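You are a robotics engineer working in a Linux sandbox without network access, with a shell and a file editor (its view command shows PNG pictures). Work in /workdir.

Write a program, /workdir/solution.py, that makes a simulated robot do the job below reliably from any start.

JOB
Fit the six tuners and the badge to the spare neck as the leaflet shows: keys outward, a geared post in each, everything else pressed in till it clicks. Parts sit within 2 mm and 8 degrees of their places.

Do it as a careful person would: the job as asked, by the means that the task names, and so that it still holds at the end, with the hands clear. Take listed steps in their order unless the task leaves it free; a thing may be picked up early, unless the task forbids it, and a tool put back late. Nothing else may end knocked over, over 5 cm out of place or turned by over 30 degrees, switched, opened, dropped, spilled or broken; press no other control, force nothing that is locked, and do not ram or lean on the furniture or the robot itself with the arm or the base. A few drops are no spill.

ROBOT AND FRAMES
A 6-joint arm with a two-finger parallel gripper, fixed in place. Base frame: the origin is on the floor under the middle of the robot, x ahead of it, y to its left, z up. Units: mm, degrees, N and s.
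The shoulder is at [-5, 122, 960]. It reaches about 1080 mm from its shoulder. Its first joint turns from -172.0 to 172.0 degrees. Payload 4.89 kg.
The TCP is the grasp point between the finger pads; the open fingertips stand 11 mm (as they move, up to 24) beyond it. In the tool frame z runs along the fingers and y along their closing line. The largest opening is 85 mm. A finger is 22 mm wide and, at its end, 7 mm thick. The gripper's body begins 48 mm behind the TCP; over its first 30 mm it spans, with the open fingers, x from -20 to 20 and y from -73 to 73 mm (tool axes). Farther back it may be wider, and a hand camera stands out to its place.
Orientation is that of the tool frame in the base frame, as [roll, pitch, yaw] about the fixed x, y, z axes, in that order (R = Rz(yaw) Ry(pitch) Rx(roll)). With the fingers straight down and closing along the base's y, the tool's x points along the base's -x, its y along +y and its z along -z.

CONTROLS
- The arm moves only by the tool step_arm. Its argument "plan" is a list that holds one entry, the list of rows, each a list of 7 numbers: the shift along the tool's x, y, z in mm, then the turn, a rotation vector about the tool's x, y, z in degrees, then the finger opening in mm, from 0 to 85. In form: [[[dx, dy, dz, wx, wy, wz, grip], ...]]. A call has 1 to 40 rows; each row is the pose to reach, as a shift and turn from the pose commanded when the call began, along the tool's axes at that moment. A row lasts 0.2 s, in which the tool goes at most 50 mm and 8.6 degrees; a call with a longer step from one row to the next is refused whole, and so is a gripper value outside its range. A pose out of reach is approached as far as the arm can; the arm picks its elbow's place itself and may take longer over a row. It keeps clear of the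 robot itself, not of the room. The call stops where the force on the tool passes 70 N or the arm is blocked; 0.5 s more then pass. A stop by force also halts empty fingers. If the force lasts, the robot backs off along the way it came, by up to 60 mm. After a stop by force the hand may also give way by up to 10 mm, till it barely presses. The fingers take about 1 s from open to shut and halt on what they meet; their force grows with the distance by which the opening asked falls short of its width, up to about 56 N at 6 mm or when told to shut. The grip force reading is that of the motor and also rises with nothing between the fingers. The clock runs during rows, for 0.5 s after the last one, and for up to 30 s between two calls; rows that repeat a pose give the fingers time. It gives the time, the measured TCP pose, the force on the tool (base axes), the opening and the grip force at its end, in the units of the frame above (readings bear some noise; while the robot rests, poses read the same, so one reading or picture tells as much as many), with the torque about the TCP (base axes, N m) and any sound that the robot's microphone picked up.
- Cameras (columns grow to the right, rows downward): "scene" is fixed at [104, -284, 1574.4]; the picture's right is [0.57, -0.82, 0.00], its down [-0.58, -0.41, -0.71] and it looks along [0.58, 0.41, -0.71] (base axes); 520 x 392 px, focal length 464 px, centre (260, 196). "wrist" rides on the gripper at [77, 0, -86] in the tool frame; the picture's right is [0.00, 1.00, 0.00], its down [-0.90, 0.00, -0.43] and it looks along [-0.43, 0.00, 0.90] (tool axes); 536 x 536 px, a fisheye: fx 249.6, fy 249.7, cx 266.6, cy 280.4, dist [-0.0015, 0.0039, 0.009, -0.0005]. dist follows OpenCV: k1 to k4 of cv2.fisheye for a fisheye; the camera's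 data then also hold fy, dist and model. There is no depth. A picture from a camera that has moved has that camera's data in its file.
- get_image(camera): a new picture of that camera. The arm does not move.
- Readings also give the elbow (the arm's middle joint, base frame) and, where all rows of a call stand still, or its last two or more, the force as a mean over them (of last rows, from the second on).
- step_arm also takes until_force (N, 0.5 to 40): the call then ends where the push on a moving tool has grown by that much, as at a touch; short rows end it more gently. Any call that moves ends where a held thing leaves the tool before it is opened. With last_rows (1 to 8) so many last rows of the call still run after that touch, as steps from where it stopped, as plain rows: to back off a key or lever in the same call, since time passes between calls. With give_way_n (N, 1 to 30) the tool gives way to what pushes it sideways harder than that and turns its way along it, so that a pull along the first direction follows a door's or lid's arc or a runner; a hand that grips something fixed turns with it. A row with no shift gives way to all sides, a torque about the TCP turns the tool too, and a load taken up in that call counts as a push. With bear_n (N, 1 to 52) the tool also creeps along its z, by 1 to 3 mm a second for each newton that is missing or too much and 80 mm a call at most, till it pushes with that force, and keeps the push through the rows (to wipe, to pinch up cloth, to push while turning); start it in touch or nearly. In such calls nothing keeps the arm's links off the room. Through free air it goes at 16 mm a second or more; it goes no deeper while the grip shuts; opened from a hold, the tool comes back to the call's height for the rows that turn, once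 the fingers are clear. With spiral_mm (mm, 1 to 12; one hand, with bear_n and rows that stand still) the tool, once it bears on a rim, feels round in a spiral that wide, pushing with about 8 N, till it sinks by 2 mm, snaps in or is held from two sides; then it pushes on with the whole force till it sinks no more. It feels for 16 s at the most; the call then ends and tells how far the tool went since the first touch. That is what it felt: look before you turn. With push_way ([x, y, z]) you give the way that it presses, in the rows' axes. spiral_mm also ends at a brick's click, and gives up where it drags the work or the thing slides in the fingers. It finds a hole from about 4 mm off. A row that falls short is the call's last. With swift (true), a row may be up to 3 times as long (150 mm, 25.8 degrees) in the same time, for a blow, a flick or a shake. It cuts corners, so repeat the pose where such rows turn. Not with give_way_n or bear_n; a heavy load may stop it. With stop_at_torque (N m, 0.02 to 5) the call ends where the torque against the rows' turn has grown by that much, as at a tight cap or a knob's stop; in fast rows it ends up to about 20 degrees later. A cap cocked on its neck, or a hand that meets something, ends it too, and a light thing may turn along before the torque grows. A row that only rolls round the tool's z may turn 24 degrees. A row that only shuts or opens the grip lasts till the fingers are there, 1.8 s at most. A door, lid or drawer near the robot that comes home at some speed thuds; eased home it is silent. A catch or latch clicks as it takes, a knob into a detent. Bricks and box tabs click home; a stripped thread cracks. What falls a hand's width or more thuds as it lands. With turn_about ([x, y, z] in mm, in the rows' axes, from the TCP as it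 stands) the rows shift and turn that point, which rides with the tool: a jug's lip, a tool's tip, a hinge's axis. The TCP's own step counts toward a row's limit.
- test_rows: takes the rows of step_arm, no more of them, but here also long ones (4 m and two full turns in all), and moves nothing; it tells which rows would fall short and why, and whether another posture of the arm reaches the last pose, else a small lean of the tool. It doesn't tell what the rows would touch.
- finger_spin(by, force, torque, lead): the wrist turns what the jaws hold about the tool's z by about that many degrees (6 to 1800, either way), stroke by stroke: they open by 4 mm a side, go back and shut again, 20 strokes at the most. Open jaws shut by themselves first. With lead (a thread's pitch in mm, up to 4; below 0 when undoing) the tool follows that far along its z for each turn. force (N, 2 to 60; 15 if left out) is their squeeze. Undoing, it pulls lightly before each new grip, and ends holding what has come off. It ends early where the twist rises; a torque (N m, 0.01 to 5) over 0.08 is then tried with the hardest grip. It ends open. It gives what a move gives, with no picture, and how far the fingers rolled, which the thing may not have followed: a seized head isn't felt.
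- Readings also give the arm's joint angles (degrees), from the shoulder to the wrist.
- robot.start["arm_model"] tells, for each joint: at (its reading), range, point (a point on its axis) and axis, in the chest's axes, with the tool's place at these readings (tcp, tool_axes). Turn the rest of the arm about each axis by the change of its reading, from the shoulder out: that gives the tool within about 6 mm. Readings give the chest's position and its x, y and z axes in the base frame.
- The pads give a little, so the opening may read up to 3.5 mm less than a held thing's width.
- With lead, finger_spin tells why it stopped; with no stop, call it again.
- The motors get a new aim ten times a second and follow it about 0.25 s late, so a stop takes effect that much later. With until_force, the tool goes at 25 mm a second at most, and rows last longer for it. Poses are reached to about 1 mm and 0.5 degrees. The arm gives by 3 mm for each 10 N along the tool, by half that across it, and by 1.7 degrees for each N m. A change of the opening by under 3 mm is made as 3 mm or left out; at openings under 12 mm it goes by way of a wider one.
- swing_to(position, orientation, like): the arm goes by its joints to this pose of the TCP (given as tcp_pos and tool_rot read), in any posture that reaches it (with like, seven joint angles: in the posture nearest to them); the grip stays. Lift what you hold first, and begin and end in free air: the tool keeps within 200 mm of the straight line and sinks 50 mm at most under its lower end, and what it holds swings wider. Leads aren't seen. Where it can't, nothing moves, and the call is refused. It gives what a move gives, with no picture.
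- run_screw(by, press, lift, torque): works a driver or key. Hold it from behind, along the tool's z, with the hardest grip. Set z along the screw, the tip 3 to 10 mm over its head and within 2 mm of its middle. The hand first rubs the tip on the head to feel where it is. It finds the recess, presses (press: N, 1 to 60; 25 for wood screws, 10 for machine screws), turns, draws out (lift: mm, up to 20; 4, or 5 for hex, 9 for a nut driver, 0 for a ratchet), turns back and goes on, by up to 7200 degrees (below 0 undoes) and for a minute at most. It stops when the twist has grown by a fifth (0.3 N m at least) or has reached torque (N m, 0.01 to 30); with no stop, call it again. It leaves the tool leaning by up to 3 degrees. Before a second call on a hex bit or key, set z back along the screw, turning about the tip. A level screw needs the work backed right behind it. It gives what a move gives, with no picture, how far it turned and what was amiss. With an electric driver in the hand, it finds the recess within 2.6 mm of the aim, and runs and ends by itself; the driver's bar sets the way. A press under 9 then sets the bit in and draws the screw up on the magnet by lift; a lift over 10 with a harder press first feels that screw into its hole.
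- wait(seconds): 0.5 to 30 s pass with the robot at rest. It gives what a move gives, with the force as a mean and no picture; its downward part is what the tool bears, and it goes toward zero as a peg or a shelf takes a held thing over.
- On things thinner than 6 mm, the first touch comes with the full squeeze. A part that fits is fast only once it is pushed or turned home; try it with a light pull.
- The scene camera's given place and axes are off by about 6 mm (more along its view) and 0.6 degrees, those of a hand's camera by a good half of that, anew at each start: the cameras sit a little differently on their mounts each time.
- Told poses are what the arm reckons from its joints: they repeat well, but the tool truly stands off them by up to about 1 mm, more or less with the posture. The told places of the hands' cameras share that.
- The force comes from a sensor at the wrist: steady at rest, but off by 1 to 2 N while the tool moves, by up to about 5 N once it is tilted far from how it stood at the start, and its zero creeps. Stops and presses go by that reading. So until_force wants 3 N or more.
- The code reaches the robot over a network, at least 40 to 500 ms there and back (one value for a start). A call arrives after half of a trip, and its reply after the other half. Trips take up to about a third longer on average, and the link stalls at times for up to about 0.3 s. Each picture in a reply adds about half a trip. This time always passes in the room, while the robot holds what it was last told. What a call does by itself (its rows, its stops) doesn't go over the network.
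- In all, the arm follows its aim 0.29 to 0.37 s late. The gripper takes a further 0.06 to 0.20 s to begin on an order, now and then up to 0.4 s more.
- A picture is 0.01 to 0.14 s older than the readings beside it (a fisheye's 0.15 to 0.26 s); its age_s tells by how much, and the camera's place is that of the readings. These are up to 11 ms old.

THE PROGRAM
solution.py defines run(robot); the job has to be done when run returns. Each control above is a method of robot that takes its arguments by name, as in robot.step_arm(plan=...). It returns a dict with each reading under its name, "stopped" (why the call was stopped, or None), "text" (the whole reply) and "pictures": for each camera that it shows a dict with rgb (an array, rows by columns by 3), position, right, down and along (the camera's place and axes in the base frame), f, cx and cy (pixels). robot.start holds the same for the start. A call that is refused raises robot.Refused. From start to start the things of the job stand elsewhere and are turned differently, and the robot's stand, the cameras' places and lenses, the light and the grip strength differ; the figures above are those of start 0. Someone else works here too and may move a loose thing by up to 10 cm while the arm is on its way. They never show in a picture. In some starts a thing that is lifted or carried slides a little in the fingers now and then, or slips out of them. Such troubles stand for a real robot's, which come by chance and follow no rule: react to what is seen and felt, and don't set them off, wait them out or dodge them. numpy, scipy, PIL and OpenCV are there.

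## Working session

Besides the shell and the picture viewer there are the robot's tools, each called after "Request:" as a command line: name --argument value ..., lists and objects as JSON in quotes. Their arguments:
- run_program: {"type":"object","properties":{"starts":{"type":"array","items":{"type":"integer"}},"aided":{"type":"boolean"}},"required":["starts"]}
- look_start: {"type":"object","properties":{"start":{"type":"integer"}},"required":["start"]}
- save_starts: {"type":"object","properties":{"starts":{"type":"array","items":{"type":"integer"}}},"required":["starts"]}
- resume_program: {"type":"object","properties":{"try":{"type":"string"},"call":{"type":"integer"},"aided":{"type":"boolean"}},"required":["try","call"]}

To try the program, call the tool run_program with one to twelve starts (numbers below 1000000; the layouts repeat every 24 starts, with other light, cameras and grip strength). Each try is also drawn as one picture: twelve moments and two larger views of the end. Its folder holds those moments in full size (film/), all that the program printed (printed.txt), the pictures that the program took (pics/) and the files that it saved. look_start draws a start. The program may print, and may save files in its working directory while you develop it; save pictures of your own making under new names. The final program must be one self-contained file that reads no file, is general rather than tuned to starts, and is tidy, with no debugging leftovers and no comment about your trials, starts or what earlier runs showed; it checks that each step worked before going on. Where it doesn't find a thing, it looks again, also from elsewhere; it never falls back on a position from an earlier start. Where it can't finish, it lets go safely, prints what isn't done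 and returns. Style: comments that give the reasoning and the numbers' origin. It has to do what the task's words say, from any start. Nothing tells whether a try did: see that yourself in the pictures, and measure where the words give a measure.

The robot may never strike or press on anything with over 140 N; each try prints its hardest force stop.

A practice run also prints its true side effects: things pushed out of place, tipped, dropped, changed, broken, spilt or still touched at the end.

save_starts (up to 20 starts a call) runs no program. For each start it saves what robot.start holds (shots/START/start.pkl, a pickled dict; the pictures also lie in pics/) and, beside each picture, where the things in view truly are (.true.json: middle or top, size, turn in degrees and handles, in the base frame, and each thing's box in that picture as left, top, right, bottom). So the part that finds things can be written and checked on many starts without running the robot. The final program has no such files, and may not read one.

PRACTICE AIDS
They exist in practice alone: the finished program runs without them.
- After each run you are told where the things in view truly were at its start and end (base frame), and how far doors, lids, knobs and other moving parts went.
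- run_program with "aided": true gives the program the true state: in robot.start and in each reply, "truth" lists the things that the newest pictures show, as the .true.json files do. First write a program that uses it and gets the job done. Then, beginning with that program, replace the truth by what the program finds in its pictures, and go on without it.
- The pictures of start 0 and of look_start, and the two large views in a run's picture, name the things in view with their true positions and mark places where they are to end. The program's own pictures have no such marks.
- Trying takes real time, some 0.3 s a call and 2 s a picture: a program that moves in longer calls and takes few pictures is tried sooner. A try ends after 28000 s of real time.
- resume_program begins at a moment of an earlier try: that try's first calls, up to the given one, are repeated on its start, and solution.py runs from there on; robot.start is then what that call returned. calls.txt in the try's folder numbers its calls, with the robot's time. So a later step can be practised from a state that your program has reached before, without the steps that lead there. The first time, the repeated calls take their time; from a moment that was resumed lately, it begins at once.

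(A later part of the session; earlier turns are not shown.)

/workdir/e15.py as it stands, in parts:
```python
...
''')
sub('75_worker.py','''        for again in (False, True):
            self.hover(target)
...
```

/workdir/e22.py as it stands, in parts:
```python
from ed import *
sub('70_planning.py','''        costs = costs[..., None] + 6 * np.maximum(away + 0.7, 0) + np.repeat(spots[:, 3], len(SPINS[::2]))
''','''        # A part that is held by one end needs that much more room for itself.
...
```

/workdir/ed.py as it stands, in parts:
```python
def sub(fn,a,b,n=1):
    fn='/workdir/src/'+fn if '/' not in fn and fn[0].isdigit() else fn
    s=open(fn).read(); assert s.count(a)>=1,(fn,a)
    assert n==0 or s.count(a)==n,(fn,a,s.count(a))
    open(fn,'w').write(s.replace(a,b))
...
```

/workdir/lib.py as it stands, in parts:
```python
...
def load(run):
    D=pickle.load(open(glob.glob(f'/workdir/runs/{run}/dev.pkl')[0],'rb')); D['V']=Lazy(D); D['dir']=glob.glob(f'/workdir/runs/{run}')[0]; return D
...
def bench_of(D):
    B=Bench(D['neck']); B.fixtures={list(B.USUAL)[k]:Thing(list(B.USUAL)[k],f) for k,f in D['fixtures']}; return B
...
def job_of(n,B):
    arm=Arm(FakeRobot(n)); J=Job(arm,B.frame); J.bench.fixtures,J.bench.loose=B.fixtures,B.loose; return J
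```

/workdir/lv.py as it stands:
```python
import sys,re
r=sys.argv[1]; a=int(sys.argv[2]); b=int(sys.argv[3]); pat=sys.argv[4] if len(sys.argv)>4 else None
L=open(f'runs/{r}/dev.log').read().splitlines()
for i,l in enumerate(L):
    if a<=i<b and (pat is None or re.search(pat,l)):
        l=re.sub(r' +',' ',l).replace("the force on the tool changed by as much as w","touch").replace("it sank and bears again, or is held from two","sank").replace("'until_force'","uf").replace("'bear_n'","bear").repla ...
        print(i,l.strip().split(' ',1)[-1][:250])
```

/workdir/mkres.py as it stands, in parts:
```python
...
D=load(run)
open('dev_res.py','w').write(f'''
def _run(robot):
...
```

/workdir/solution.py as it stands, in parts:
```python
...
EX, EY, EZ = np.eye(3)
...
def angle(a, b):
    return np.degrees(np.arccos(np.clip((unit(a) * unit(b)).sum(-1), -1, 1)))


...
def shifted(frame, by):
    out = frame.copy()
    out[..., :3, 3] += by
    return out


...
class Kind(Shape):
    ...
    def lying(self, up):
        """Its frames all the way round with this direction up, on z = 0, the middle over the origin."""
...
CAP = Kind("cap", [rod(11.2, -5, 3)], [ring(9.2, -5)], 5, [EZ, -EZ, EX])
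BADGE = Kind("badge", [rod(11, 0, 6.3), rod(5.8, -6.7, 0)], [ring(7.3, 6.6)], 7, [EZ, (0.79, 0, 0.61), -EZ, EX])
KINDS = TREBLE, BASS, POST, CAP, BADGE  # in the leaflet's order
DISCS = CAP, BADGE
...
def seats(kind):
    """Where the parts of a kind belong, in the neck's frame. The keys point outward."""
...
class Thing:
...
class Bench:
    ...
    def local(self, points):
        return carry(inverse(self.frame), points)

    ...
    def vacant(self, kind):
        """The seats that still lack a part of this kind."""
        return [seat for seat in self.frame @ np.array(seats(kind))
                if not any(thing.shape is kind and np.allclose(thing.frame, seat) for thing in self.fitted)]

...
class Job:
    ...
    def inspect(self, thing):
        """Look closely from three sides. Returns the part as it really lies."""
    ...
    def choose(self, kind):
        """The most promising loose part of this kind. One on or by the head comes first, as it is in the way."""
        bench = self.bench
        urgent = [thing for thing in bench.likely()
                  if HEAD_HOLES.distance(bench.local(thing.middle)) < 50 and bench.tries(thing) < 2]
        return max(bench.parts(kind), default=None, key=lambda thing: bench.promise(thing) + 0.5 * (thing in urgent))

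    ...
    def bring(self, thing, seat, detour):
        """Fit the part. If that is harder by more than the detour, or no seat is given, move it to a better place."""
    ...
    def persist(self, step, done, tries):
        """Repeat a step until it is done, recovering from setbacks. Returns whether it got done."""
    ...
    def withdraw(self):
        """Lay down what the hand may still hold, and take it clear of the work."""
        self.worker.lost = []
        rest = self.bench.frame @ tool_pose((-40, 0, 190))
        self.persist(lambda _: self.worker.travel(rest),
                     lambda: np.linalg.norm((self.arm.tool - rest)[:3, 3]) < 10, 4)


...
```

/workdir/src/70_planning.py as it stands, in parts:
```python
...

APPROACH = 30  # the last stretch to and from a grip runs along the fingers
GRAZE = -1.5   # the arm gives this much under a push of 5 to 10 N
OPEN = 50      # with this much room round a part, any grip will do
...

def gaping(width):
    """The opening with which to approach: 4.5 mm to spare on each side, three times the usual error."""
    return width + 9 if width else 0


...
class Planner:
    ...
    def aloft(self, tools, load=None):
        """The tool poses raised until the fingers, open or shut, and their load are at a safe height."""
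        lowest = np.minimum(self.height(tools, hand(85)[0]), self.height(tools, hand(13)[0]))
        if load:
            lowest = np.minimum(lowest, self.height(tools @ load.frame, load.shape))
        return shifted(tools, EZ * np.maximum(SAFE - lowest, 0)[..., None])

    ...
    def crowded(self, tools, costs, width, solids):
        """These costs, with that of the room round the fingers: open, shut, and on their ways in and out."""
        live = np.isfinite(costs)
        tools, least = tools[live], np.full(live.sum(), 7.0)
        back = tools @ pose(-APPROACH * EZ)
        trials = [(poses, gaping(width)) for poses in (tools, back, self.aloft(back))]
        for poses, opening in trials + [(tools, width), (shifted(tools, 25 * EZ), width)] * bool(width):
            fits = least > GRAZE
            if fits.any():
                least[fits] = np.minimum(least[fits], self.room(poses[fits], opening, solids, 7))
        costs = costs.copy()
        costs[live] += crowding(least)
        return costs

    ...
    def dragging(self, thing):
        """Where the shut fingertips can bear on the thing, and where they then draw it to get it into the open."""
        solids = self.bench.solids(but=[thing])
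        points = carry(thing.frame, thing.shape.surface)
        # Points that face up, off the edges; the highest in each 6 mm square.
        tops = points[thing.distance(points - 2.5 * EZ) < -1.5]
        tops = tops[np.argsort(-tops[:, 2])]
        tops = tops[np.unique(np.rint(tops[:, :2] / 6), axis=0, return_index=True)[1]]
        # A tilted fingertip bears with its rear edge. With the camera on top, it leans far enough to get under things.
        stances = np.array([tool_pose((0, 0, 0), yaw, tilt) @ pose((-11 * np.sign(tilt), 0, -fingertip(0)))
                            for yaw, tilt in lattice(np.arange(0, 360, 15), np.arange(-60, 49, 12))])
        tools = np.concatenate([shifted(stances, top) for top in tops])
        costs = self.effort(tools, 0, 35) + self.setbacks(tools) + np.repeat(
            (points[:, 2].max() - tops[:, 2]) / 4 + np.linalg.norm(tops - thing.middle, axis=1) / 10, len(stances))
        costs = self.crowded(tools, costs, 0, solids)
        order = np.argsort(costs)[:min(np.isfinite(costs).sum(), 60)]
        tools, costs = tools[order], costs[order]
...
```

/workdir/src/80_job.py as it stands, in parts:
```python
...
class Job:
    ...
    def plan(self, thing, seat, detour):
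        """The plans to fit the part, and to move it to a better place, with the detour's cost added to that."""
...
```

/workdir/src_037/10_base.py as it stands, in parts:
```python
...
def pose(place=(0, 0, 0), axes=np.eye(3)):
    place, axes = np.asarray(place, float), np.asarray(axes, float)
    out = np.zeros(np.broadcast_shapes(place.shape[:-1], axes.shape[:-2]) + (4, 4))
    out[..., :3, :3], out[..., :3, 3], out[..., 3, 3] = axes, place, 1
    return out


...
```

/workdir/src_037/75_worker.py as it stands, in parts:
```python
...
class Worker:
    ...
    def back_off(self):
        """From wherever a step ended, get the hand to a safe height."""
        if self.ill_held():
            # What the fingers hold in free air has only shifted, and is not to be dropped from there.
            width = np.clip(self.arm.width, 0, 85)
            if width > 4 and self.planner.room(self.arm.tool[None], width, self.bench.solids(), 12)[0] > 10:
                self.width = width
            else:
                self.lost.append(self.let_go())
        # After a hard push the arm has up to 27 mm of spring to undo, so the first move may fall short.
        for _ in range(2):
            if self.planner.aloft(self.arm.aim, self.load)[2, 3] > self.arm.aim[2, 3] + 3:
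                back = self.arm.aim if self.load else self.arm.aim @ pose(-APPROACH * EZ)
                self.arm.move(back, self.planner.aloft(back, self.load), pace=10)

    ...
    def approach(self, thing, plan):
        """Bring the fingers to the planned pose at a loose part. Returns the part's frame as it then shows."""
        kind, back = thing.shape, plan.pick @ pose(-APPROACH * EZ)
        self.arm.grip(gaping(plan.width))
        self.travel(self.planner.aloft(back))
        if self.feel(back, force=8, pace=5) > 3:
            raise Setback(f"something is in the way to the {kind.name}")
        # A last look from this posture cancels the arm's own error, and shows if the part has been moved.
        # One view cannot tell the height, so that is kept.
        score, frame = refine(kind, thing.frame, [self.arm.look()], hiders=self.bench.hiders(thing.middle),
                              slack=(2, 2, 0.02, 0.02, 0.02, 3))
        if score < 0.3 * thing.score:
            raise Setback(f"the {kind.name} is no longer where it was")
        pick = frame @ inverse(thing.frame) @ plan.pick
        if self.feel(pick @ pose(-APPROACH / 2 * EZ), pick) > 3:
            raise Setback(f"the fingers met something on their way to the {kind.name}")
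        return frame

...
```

```bash
cd /workdir; export OMP_NUM_THREADS=1 OPENBLAS_NUM_THREADS=1; python - <<'E'
from ed import *
sub('70_planning.py','the highest in each 6 mm square.','the highest in each square of 6 mm, or of 3 on a disc.')
sub('70_planning.py','''        tops = tops[np.unique(np.rint(tops[:, :2] / 6), axis=0, return_index=True)[1]]
''','''        squares = np.rint(tops[:, :2] / (3 if thing.shape in DISCS else 6))
        tops = tops[np.unique(squares, axis=0, return_index=True)[1]]
''')
E
cat > t_y.py <<'E'
from lib import *
D=load('037_start247'); F=D['neck']; B=bench_of(D); J=job_of(7,B); B=J.bench; P=J.planner
B.fitted=[Thing(q,F@s) for q in KINDS[:4] for s in seats(q)]
for x in (-45,-38,-32,-29):
    row=[]
    for kind,up in ((BADGE,-EZ),(BADGE,EZ),(CAP,EZ)):
        t=Thing(kind,F@shifted(kind.lying(up)[0],(x,6.5,0.5)),.5); B.loose=[t]; r='-'; t0=time.time()
        for P.slim in (0,4,8,12):
            p=P.dragging(t)
            if p.cost<np.inf: r=f'{p.cost:.0f}/slim{P.slim}/t{angle(p.pick[:3,2],-EZ):.0f} to {B.local(p.target[:3,3])[:2]}'; break
        row.append(r+' %.0fs'%(time.time()-t0))
    print(x,row,flush=True)
E
timeout 500 python t_y.py
python - <<'E'
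s=open('dev_res.py').read()
i=s.index('    try:')
s=s[:i]+'''    B.loose=[Thing(BADGE,F@shifted(BADGE.lying(-EZ)[0],(-32,6.5,0.5)),.5)]
    n=[0]
    def step(a):
        thing=job.choose(BADGE)
        if thing: job.bring(job.inspect(thing),B.vacant(BADGE)[0],10+2*a)
    try: print(job.persist(step,lambda: not B.vacant(BADGE),7))
    finally: job.withdraw()
'''
open('dev_res.py','w').write(s)
E
cat src/*.py dev.py dev_res.py > solution.py
```

```text
-45 ['133/slim4/t60 to [-100.     6.4] 8s', '86/slim4/t60 to [-100.     6.4] 6s', '97/slim0/t60 to [-100.     6.4] 3s']
-38 ['163/slim4/t48 to [-93.    6.4] 8s', '- 14s', '104/slim4/t60 to [-93.    6.4] 10s']
-32 ['162/slim8/t60 to [-87.    6.4] 13s', '- 15s', '111/slim8/t60 to [-87.    6.4] 13s']
-29 ['- 16s', '- 16s', '- 16s']
```

Request:
resume_program --try "037_start247" --call 625 --aided true

```text
start 247: the program ran to its end; ended at 2178 s after 84 calls; force stops 0; side effects: none; picture: runs/039_start247/film.png
truly, at the start (base frame, mm): geared post middle [600.0, 251.0, 762.0], turned 172.0 degrees; geared post middle [662.0, 242.0, 762.0], turned -122.0 degrees; geared post middle [955.0, 412.0, 762.0], turned 99.0 degrees; geared post middle [824.0, 446.0, 762.0], turned 133.0 degrees; geared post middle [828.0, 189.0, 762.0], turned 145.0 degrees; geared post middle [522.0, 226.0, 762.0], turned -178.0 degrees; treble tuner middle [721.0, 461.0, 752.0], turned 10.0 degrees; treble tuner middle [522.0, 326.0, 750.0], turned -10.0 degrees; treble tuner middle [674.0, 199.0, 752.0], turned 121.0 degrees; bass tuner middle [703.0, 592.0, 750.0], turned -14.0 degrees; bass tuner middle [593.0, 472.0, 762.0], turned -90.0 degrees; bass tuner middle [593.0, 372.0, 762.0], turned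 -90.0 degrees; tuner cap middle [609.0, 17.0, 763.0], turned -91.0 degrees; tuner cap middle [652.0, 17.0, 763.0], turned -91.0 degrees; tuner cap middle [695.0, 16.0, 763.0], turned -91.0 degrees; tuner cap middle [738.0, 16.0, 763.0], turned -91.0 degrees
truly, at the end (base frame, mm): treble tuner middle [804.0, 246.0, 792.0], turned -90.0 degrees; treble tuner middle [804.0, 202.0, 792.0], turned -91.0 degrees; treble tuner middle [804.0, 290.0, 792.0], turned -92.0 degrees; bass tuner middle [726.0, 202.0, 792.0], turned -89.0 degrees; bass tuner middle [726.0, 246.0, 792.0], turned -90.0 degrees; bass tuner middle [726.0, 290.0, 792.0], turned -89.0 degrees; tuner cap middle [743.0, 294.0, 803.0], turned -121.0 degrees; tuner cap middle [787.0, 250.0, 803.0], turned -106.0 degrees; tuner cap middle [743.0, 206.0, 803.0], turned -136.0 degrees; tuner cap middle [743.0, 250.0, 803.0], turned -120.0 degrees; tuner cap middle [787.0, 294.0, 803.0], turned -107.0 degrees; tuner cap middle [787.0, 206.0, 803.0], turned -106.0 degrees; pearl badge middle [733.0, 257.0, 747.0], turned 170.0 degrees; badge holder middle [610.0, 190.0, 747.0], turned -90.0 degrees; gear holder middle [717.0, 40.0, 760.0], turned -91.0 degrees; tuner holder middle [610.0, 450.0, 750.0], turned -90.0 degrees
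Setback: something is in the way to the badge.
Setback: something is in the way to the badge.
Setback: something is in the way to the badge.
Setback: something is in the way to the badge.
Setback: something is in the way to the badge.
Setback: something is in the way to the badge.
Setback: something is in the way to the badge.
False
```

```bash
cd /workdir; python lv.py 039_start247 0 70 | cut -c1-220
```

```text
0 neck [765.1 249.9 740.] -0.0874579755886628 mount [71.9 -1.5 -84.2]
1 <inspect <badge [-31.9 6.2 7.5] tilt 180 key 90 s0.58>
2 >drag <badge [-31.9 6.2 7.5] tilt 180 key 90 s0.58> <plan 176.8 w0 tilt 60>
3 send#9 t1803.0 {uf: 8} @[-79.7 21.9 71.3] off [-0.2 -0.1 27.4] tilt 60 F [-1.9, -2.7, -1.5] w 0.0 touch
4 !drag ('something is in the way to the badge')
5 !bring ('something is in the way to the badge')
6 <inspect <badge [-31.8 6.3 7.7] tilt 180 key 90 s0.59>
7 >drag <badge [-31.8 6.3 7.7] tilt 180 key 90 s0.59> <plan 191.9 w0 tilt 60>
8 send#21 t1864.5 {uf: 8} @[-79.8 22. 71.] off [-0.5 -0. 26.8] tilt 60 F [-4.2, -2.0, -0.9] w 0.0 touch
9 !drag ('something is in the way to the badge')
10 !bring ('something is in the way to the badge')
11 <inspect <badge [-31.8 6.3 7.1] tilt 180 key 90 s0.56>
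12 >drag <badge [-31.8 6.3 7.1] tilt 180 key 90 s0.56> <plan 183.7 w0 tilt 60>
13 send#34 t1928.1 {uf: 8} @[-75.6 -9.6 78.9] off [-0.5 -0.1 35.3] tilt 60 F [-2.6, 0.4, 4.7] w 0.0 touch
14 !drag ('something is in the way to the badge')
15 !bring ('something is in the way to the badge')
16 <inspect <badge [-32. 6.3 7.7] tilt 180 key 90 s0.60>
17 >drag <badge [-32. 6.3 7.7] tilt 180 key 90 s0.60> <plan 201.7 w0 tilt 60>
18 send#45 t1986.4 {uf: 8} @[-79.9 21.3 71.3] off [-0.4 -0.7 27.2] tilt 60 F [-0.7, -2.2, -2.1] w 0.0 touch
19 !drag ('something is in the way to the badge')
20 !bring ('something is in the way to the badge')
21 <inspect <badge [-31.7 6.4 7.3] tilt 180 key 90 s0.55>
22 >drag <badge [-31.7 6.4 7.3] tilt 180 key 90 s0.55> <plan 199.2 w0 tilt 60>
23 send#58 t2050.1 {uf: 8} @[-75.4 -9.4 78.7] off [-0.4 -0.1 35.] tilt 60 F [-2.9, -0.2, 4.1] w 0.0 touch
24 !drag ('something is in the way to the badge')
25 !bring ('something is in the way to the badge')
26 <inspect <badge [-31.7 6.4 7.6] tilt 180 key 90 s0.59>
27 >drag <badge [-31.7 6.4 7.6] tilt 180 key 90 s0.59> <plan 221.1 w0 tilt 60>
28 send#69 t2108.6 {uf: 8} @[-79.8 22.2 71.3] off [-0.5 0. 27.2] tilt 60 F [-2.4, -2.4, -2.2] w 0.0 touch
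29 !drag ('something is in the way to the badge')
30 !bring ('something is in the way to the badge')
31 <inspect <badge [-31.8 6.4 7.6] tilt 180 key 90 s0.57>
32 >drag <badge [-31.8 6.4 7.6] tilt 180 key 90 s0.57> <plan 232.0 w0 tilt 60>
33 send#81 t2169.5 {uf: 8} @[-79.6 21.9 71.5] off [-0.3 -0.2 27.4] tilt 60 F [-2.0, -3.5, -0.9] w 0.0 touch
34 !drag ('something is in the way to the badge')
35 !bring ('something is in the way to the badge')
36 >withdraw
37 end
```

```bash
cd /workdir; export OMP_NUM_THREADS=1 OPENBLAS_NUM_THREADS=1; grep -n APPROACH src/*.py; (timeout 280 python t_p.py 1 7 > /tmp/before.txt 2>&1); cat > e26.py <<'E'
from ed import *
sub('70_planning.py','''APPROACH = 30  # the last stretch to and from a grip runs along the fingers
''','''APPROACH = 30  # over this height, the way to and from a grip runs along the fingers
''')
sub('70_planning.py','''def gaping(width):
''','''def drawn_back(tools, rise=APPROACH):
    """The tool poses drawn back along the fingers until they are so much higher."""
    return shifted(tools, rise * tools[..., :3, 2] / tools[..., 2:3, 2])


def gaping(width):
''')
sub('70_planning.py','''        back = tools @ pose(-APPROACH * EZ)
        trials = [(poses, gaping(width)) for poses in (tools, back, self.aloft(back))]
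''','''        back = drawn_back(tools)
        over = self.aloft(back)
        trials = [(poses, gaping(width)) for poses in (tools, back, (back + over) / 2, over)]
''')
sub('75_worker.py','self.arm.aim @ pose(-APPROACH * EZ)','drawn_back(self.arm.aim)')
sub('75_worker.py','plan.pick @ pose(-APPROACH * EZ)','drawn_back(plan.pick)')
sub('75_worker.py','pick @ pose(-APPROACH / 2 * EZ)','drawn_back(pick, APPROACH / 2)')
E
python e26.py; (timeout 280 python t_p.py 1 7 > /tmp/after.txt 2>&1); cat /tmp/before.txt; echo; cat /tmp/after.txt
```

```text
src/70_planning.py:70:APPROACH = 30  # the last stretch to and from a grip runs along the fingers
src/70_planning.py:250:        back = tools @ pose(-APPROACH * EZ)
src/75_worker.py:66:                back = self.arm.aim if self.load else self.arm.aim @ pose(-APPROACH * EZ)
src/75_worker.py:87:        kind, back = thing.shape, plan.pick @ pose(-APPROACH * EZ)
src/75_worker.py:99:        if self.feel(pick @ pose(-APPROACH / 2 * EZ), pick) > 3:
1 112s 239 MB
   --cleared
7 143s 252 MB
   <badge [-62.4  28.5   5.8] tilt 0 key 90 s0.66> aside(11 w22 t10/2) rel8 h-0->[-145.  440.] 0 2s
   <treble [-91.  -51.4  11.7] tilt 47 key -159 s0.65> aside(20 w18 t12/34) rel16 h-0->[-82. -93.] 17 2s
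   --cleared
   <treble [-43.1 211.6  12.4] tilt 47 key 91 s0.54> aside(37 w56 t12/38) rel21 h-0->[ -68. -119.] 14 4s

1 161s 238 MB
   --cleared
```

```bash
cd /workdir; ps aux --sort=-%cpu | head -4 | cut -c1-150; cat src/*.py dev.py dev_res.py > solution.py
```

```text
USER       PID %CPU %MEM    VSZ   RSS TTY      STAT START   TIME COMMAND
root         1  0.7  0.3  66140 13840 ?        S<Ll 02:35   5:55 /process_api --firecracker-init --addr 0.0.0.0:2024 --max-ws-buffer-size 32768 --bloc
root     11878  0.3  0.0      0     0 ?        I    13:38   0:26 [kdamond.0]
```

Request:
resume_program --try "037_start247" --call 625 --aided true

```text
start 247: the program ran to its end; ended at 2238 s after 98 calls; force stops 0; side effects: none; picture: runs/040_start247/film.png
truly, at the start (base frame, mm): geared post middle [600.0, 251.0, 762.0], turned 172.0 degrees; geared post middle [662.0, 242.0, 762.0], turned -122.0 degrees; geared post middle [955.0, 412.0, 762.0], turned 99.0 degrees; geared post middle [824.0, 446.0, 762.0], turned 133.0 degrees; geared post middle [828.0, 189.0, 762.0], turned 145.0 degrees; geared post middle [522.0, 226.0, 762.0], turned -178.0 degrees; treble tuner middle [721.0, 461.0, 752.0], turned 10.0 degrees; treble tuner middle [522.0, 326.0, 750.0], turned -10.0 degrees; treble tuner middle [674.0, 199.0, 752.0], turned 121.0 degrees; bass tuner middle [703.0, 592.0, 750.0], turned -14.0 degrees; bass tuner middle [593.0, 472.0, 762.0], turned -90.0 degrees; bass tuner middle [593.0, 372.0, 762.0], turned -90.0 degrees; tuner cap middle [609.0, 17.0, 763.0], turned -91.0 degrees; tuner cap middle [652.0, 17.0, 763.0], turned -91.0 degrees; tuner cap middle [695.0, 16.0, 763.0], turned -91.0 degrees; tuner cap middle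 [738.0, 16.0, 763.0], turned -91.0 degrees
truly, at the end (base frame, mm): treble tuner middle [804.0, 246.0, 792.0], turned -90.0 degrees; treble tuner middle [804.0, 202.0, 792.0], turned -91.0 degrees; treble tuner middle [804.0, 290.0, 792.0], turned -92.0 degrees; bass tuner middle [726.0, 202.0, 792.0], turned -89.0 degrees; bass tuner middle [726.0, 246.0, 792.0], turned -90.0 degrees; bass tuner middle [726.0, 290.0, 792.0], turned -89.0 degrees; tuner cap middle [743.0, 294.0, 803.0], turned -121.0 degrees; tuner cap middle [787.0, 250.0, 803.0], turned -106.0 degrees; tuner cap middle [743.0, 206.0, 803.0], turned -136.0 degrees; tuner cap middle [743.0, 250.0, 803.0], turned -120.0 degrees; tuner cap middle [787.0, 294.0, 803.0], turned -107.0 degrees; tuner cap middle [787.0, 206.0, 803.0], turned -106.0 degrees; pearl badge middle [733.0, 257.0, 747.0], turned 170.0 degrees; badge holder middle [610.0, 190.0, 747.0], turned -90.0 degrees; gear holder middle [717.0, 40.0, 760.0], turned -91.0 degrees; tuner holder middle [610.0, 450.0, 750.0], turned -90.0 degrees
Setback: the fingers met something on their way to the badge.
Setback: the fingers met something on their way to the badge.
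Setback: the fingers met something on their way to the badge.
Setback: the fingers met something on their way to the badge.
Setback: the fingers met something on their way to the badge.
Setback: the fingers met something on their way to the badge.
Setback: the fingers met something on their way to the badge.
False
```

```bash
cd /workdir; python lv.py 040_start247 0 70 | cut -c1-220
```

```text
0 neck [765.1 249.9 740.] -0.0874579755886628 mount [71.9 -1.5 -84.2]
1 <inspect <badge [-31.9 6.2 7.4] tilt 180 key 90 s0.56>
2 >drag <badge [-31.9 6.2 7.4] tilt 180 key 90 s0.56> <plan 177.7 w0 tilt 60>
3 lastlook pic3 s0.53 moved [0.6 0.5 0.] [-0. 0. 0.]
4 send#11 t1811.2 {uf: 5} @[-59.3 16.9 31.4] off [-5.5 1.2 2.6] tilt 60 F [-1.1, -2.7, -1.3] w 0.0 touch
5 !drag ('the fingers met something on their way to the badge')
6 !bring ('the fingers met something on their way to the badge')
7 <inspect <badge [-32. 6.5 7.6] tilt 180 key 90 s0.56>
8 >drag <badge [-32. 6.5 7.6] tilt 180 key 90 s0.56> <plan 187.9 w0 tilt 60>
9 lastlook pic7 s0.50 moved [0.5 0.2 0.] [-0. 0. -0.]
10 send#25 t1881.1 {uf: 5} @[-60.6 17.2 33.] off [-6.7 1.5 4.] tilt 60 F [-1.2, -2.3, -1.4] w 0.0 touch
11 !drag ('the fingers met something on their way to the badge')
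12 !bring ('the fingers met something on their way to the badge')
13 <inspect <badge [-31.7 6.6 7.8] tilt 180 key 90 s0.61>
14 >drag <badge [-31.7 6.6 7.8] tilt 180 key 90 s0.61> <plan 259.7 w0 tilt 60>
15 lastlook pic11 s0.53 moved [-0.2 -0.1 0.] [-0. 0. -0.]
16 send#39 t1950.9 {uf: 5} @[-60.2 17.2 32.8] off [-5.9 1.7 3.6] tilt 60 F [-1.0, -2.7, -2.0] w 0.0 touch
17 !drag ('the fingers met something on their way to the badge')
18 !bring ('the fingers met something on their way to the badge')
19 <inspect <badge [-31.9 6.4 7.6] tilt 180 key 90 s0.61>
20 >drag <badge [-31.9 6.4 7.6] tilt 180 key 90 s0.61> <plan 214.4 w0 tilt 60>
21 lastlook pic15 s0.49 moved [0.2 0.1 0.] [0. 0. -0.]
22 send#53 t2020.7 {uf: 5} @[-58.7 16.2 30.8] off [-4.5 0.6 1.8] tilt 60 F [-1.2, -2.1, -1.6] w 0.0 touch
23 !drag ('the fingers met something on their way to the badge')
24 !bring ('the fingers met something on their way to the badge')
25 <inspect <badge [-31.8 6.2 7.8] tilt 180 key 90 s0.59>
26 >drag <badge [-31.8 6.2 7.8] tilt 180 key 90 s0.59> <plan 228.3 w0 tilt 60>
27 lastlook pic19 s0.54 moved [0.1 0.3 0.] [-0. 0. -0.]
28 send#67 t2091.1 {uf: 5} @[-58.6 16.1 30.8] off [-4.5 0.5 1.6] tilt 60 F [-1.7, -2.5, -1.5] w 0.0 touch
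29 !drag ('the fingers met something on their way to the badge')
30 !bring ('the fingers met something on their way to the badge')
31 <inspect <badge [-31.7 6.4 7.7] tilt 180 key 90 s0.59>
32 >drag <badge [-31.7 6.4 7.7] tilt 180 key 90 s0.59> <plan 240.6 w0 tilt 60>
33 lastlook pic23 s0.51 moved [0.1 0.3 0.] [-0. 0. -0.]
34 send#81 t2161.1 {uf: 5} @[-60.2 18. 33.7] off [-6.1 2.2 4.5] tilt 60 F [-0.8, -2.8, -1.5] w 0.0 touch
35 !drag ('the fingers met something on their way to the badge')
36 !bring ('the fingers met something on their way to the badge')
37 <inspect <badge [-31.7 6.4 7.6] tilt 180 key 90 s0.56>
38 >drag <badge [-31.7 6.4 7.6] tilt 180 key 90 s0.56> <plan 194.0 w0 tilt 60>
39 lastlook pic27 s0.48 moved [-0.6 0.3 -0.] [-0. -0. 0.]
40 send#96 t2229.6 {uf: 5} @[-89.6 -18.1 53.4] off [-36.5 -22.1 24.4] tilt 60 F [-3.9, -0.4, 1.9] w 0.0 touch
41 !drag ('the fingers met something on their way to the badge')
42 !bring ('the fingers met something on their way to the badge')
43 >withdraw
44 end
```

```bash
cd /workdir; export OMP_NUM_THREADS=1 OPENBLAS_NUM_THREADS=1; cat src/*.py > solution.py; python - <<'E'
import ast,re,collections
s=open('solution.py').read(); t=ast.parse(s)
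names=collections.Counter(re.findall(r'[A-Za-z_]\w*',re.sub(r'#.*','',s)))
defs=set()
for n in ast.walk(t):
    if isinstance(n,(ast.FunctionDef,ast.ClassDef)): defs.add(n.name)
    if isinstance(n,ast.Name) and isinstance(n.ctx,ast.Store): defs.add(n.id)
    if isinstance(n,ast.Attribute) and isinstance(n.ctx,ast.Store): defs.add(n.attr)
    if isinstance(n,ast.alias): defs.add(n.asname or n.name)
print('once:',[d for d in defs if names[d]<2])
for f in ast.walk(t):
    if isinstance(f,ast.FunctionDef):
        st={n.id for n in ast.walk(f) if isinstance(n,ast.Name) and isinstance(n.ctx,ast.Store)}|{a.arg for a in f.args.args}
        ld={n.id for n in ast.walk(f) if isinstance(n,ast.Name) and isinstance(n.ctx,ast.Load)}
        u=st-ld-{'_','self'}
        if u: print(f.name,u)
print(max(map(len,s.splitlines())),len(s.splitlines()))
print(re.findall(r'.*(?:truth|open\(|pickle|debug|TODO|trial|start \d|earlier run).*',s))
E
python -W error -c "exec(open('solution.py').read()); print('ok')"; grep -n "print(" solution.py
```

```text
once: []
edges {'eye'}
120 2175
['        trials = [(shifted(frames, spot + EZ * floor), reach)', '        trials += [(shifted(upright, hole), 4) for hole in self.sockets(kind) + bores', '        for frames, reach in trials:', '        trials = [(poses, gaping(width)) for poses in (tools, back, (back + over) / 2, over)]', '        for poses, opening in trials + [(tools, width), (shifted(tools, 25 * EZ), width)] * bool(width):']
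ok
2095:                print(f"Setback: {setback}.")
2165:        print(f"Nothing is fitted: {setback}.")
2170:        print("All parts are fitted.")
2173:        print(f"Stopping: {setback}. Not fitted: {', '.join(undone) or 'that part'}.")Exception ignored in: <_io.FileIO name='solution.py' mode='rb' closefd=True>
Traceback (most recent call last):
  File "<string>", line 1, in <module>
ResourceWarning: unclosed file <_io.TextIOWrapper name='solution.py' mode='r' encoding='UTF-8'>
```

```bash
cd /workdir; sed -i 's/\btrials\b/placings/g' src/60_bench.py; sed -i 's/\btrials\b/stages/g' src/70_planning.py; cat src/*.py > solution.py; awk 'length>120{print FNR}' solution.py; python -c "import solution"; rm -rf src_041; cp -r src src_041; cp solution.py final_041.py; md5sum solution.py
```

```text
9c88855fa34caabc56caee5a16133acb  solution.py
```

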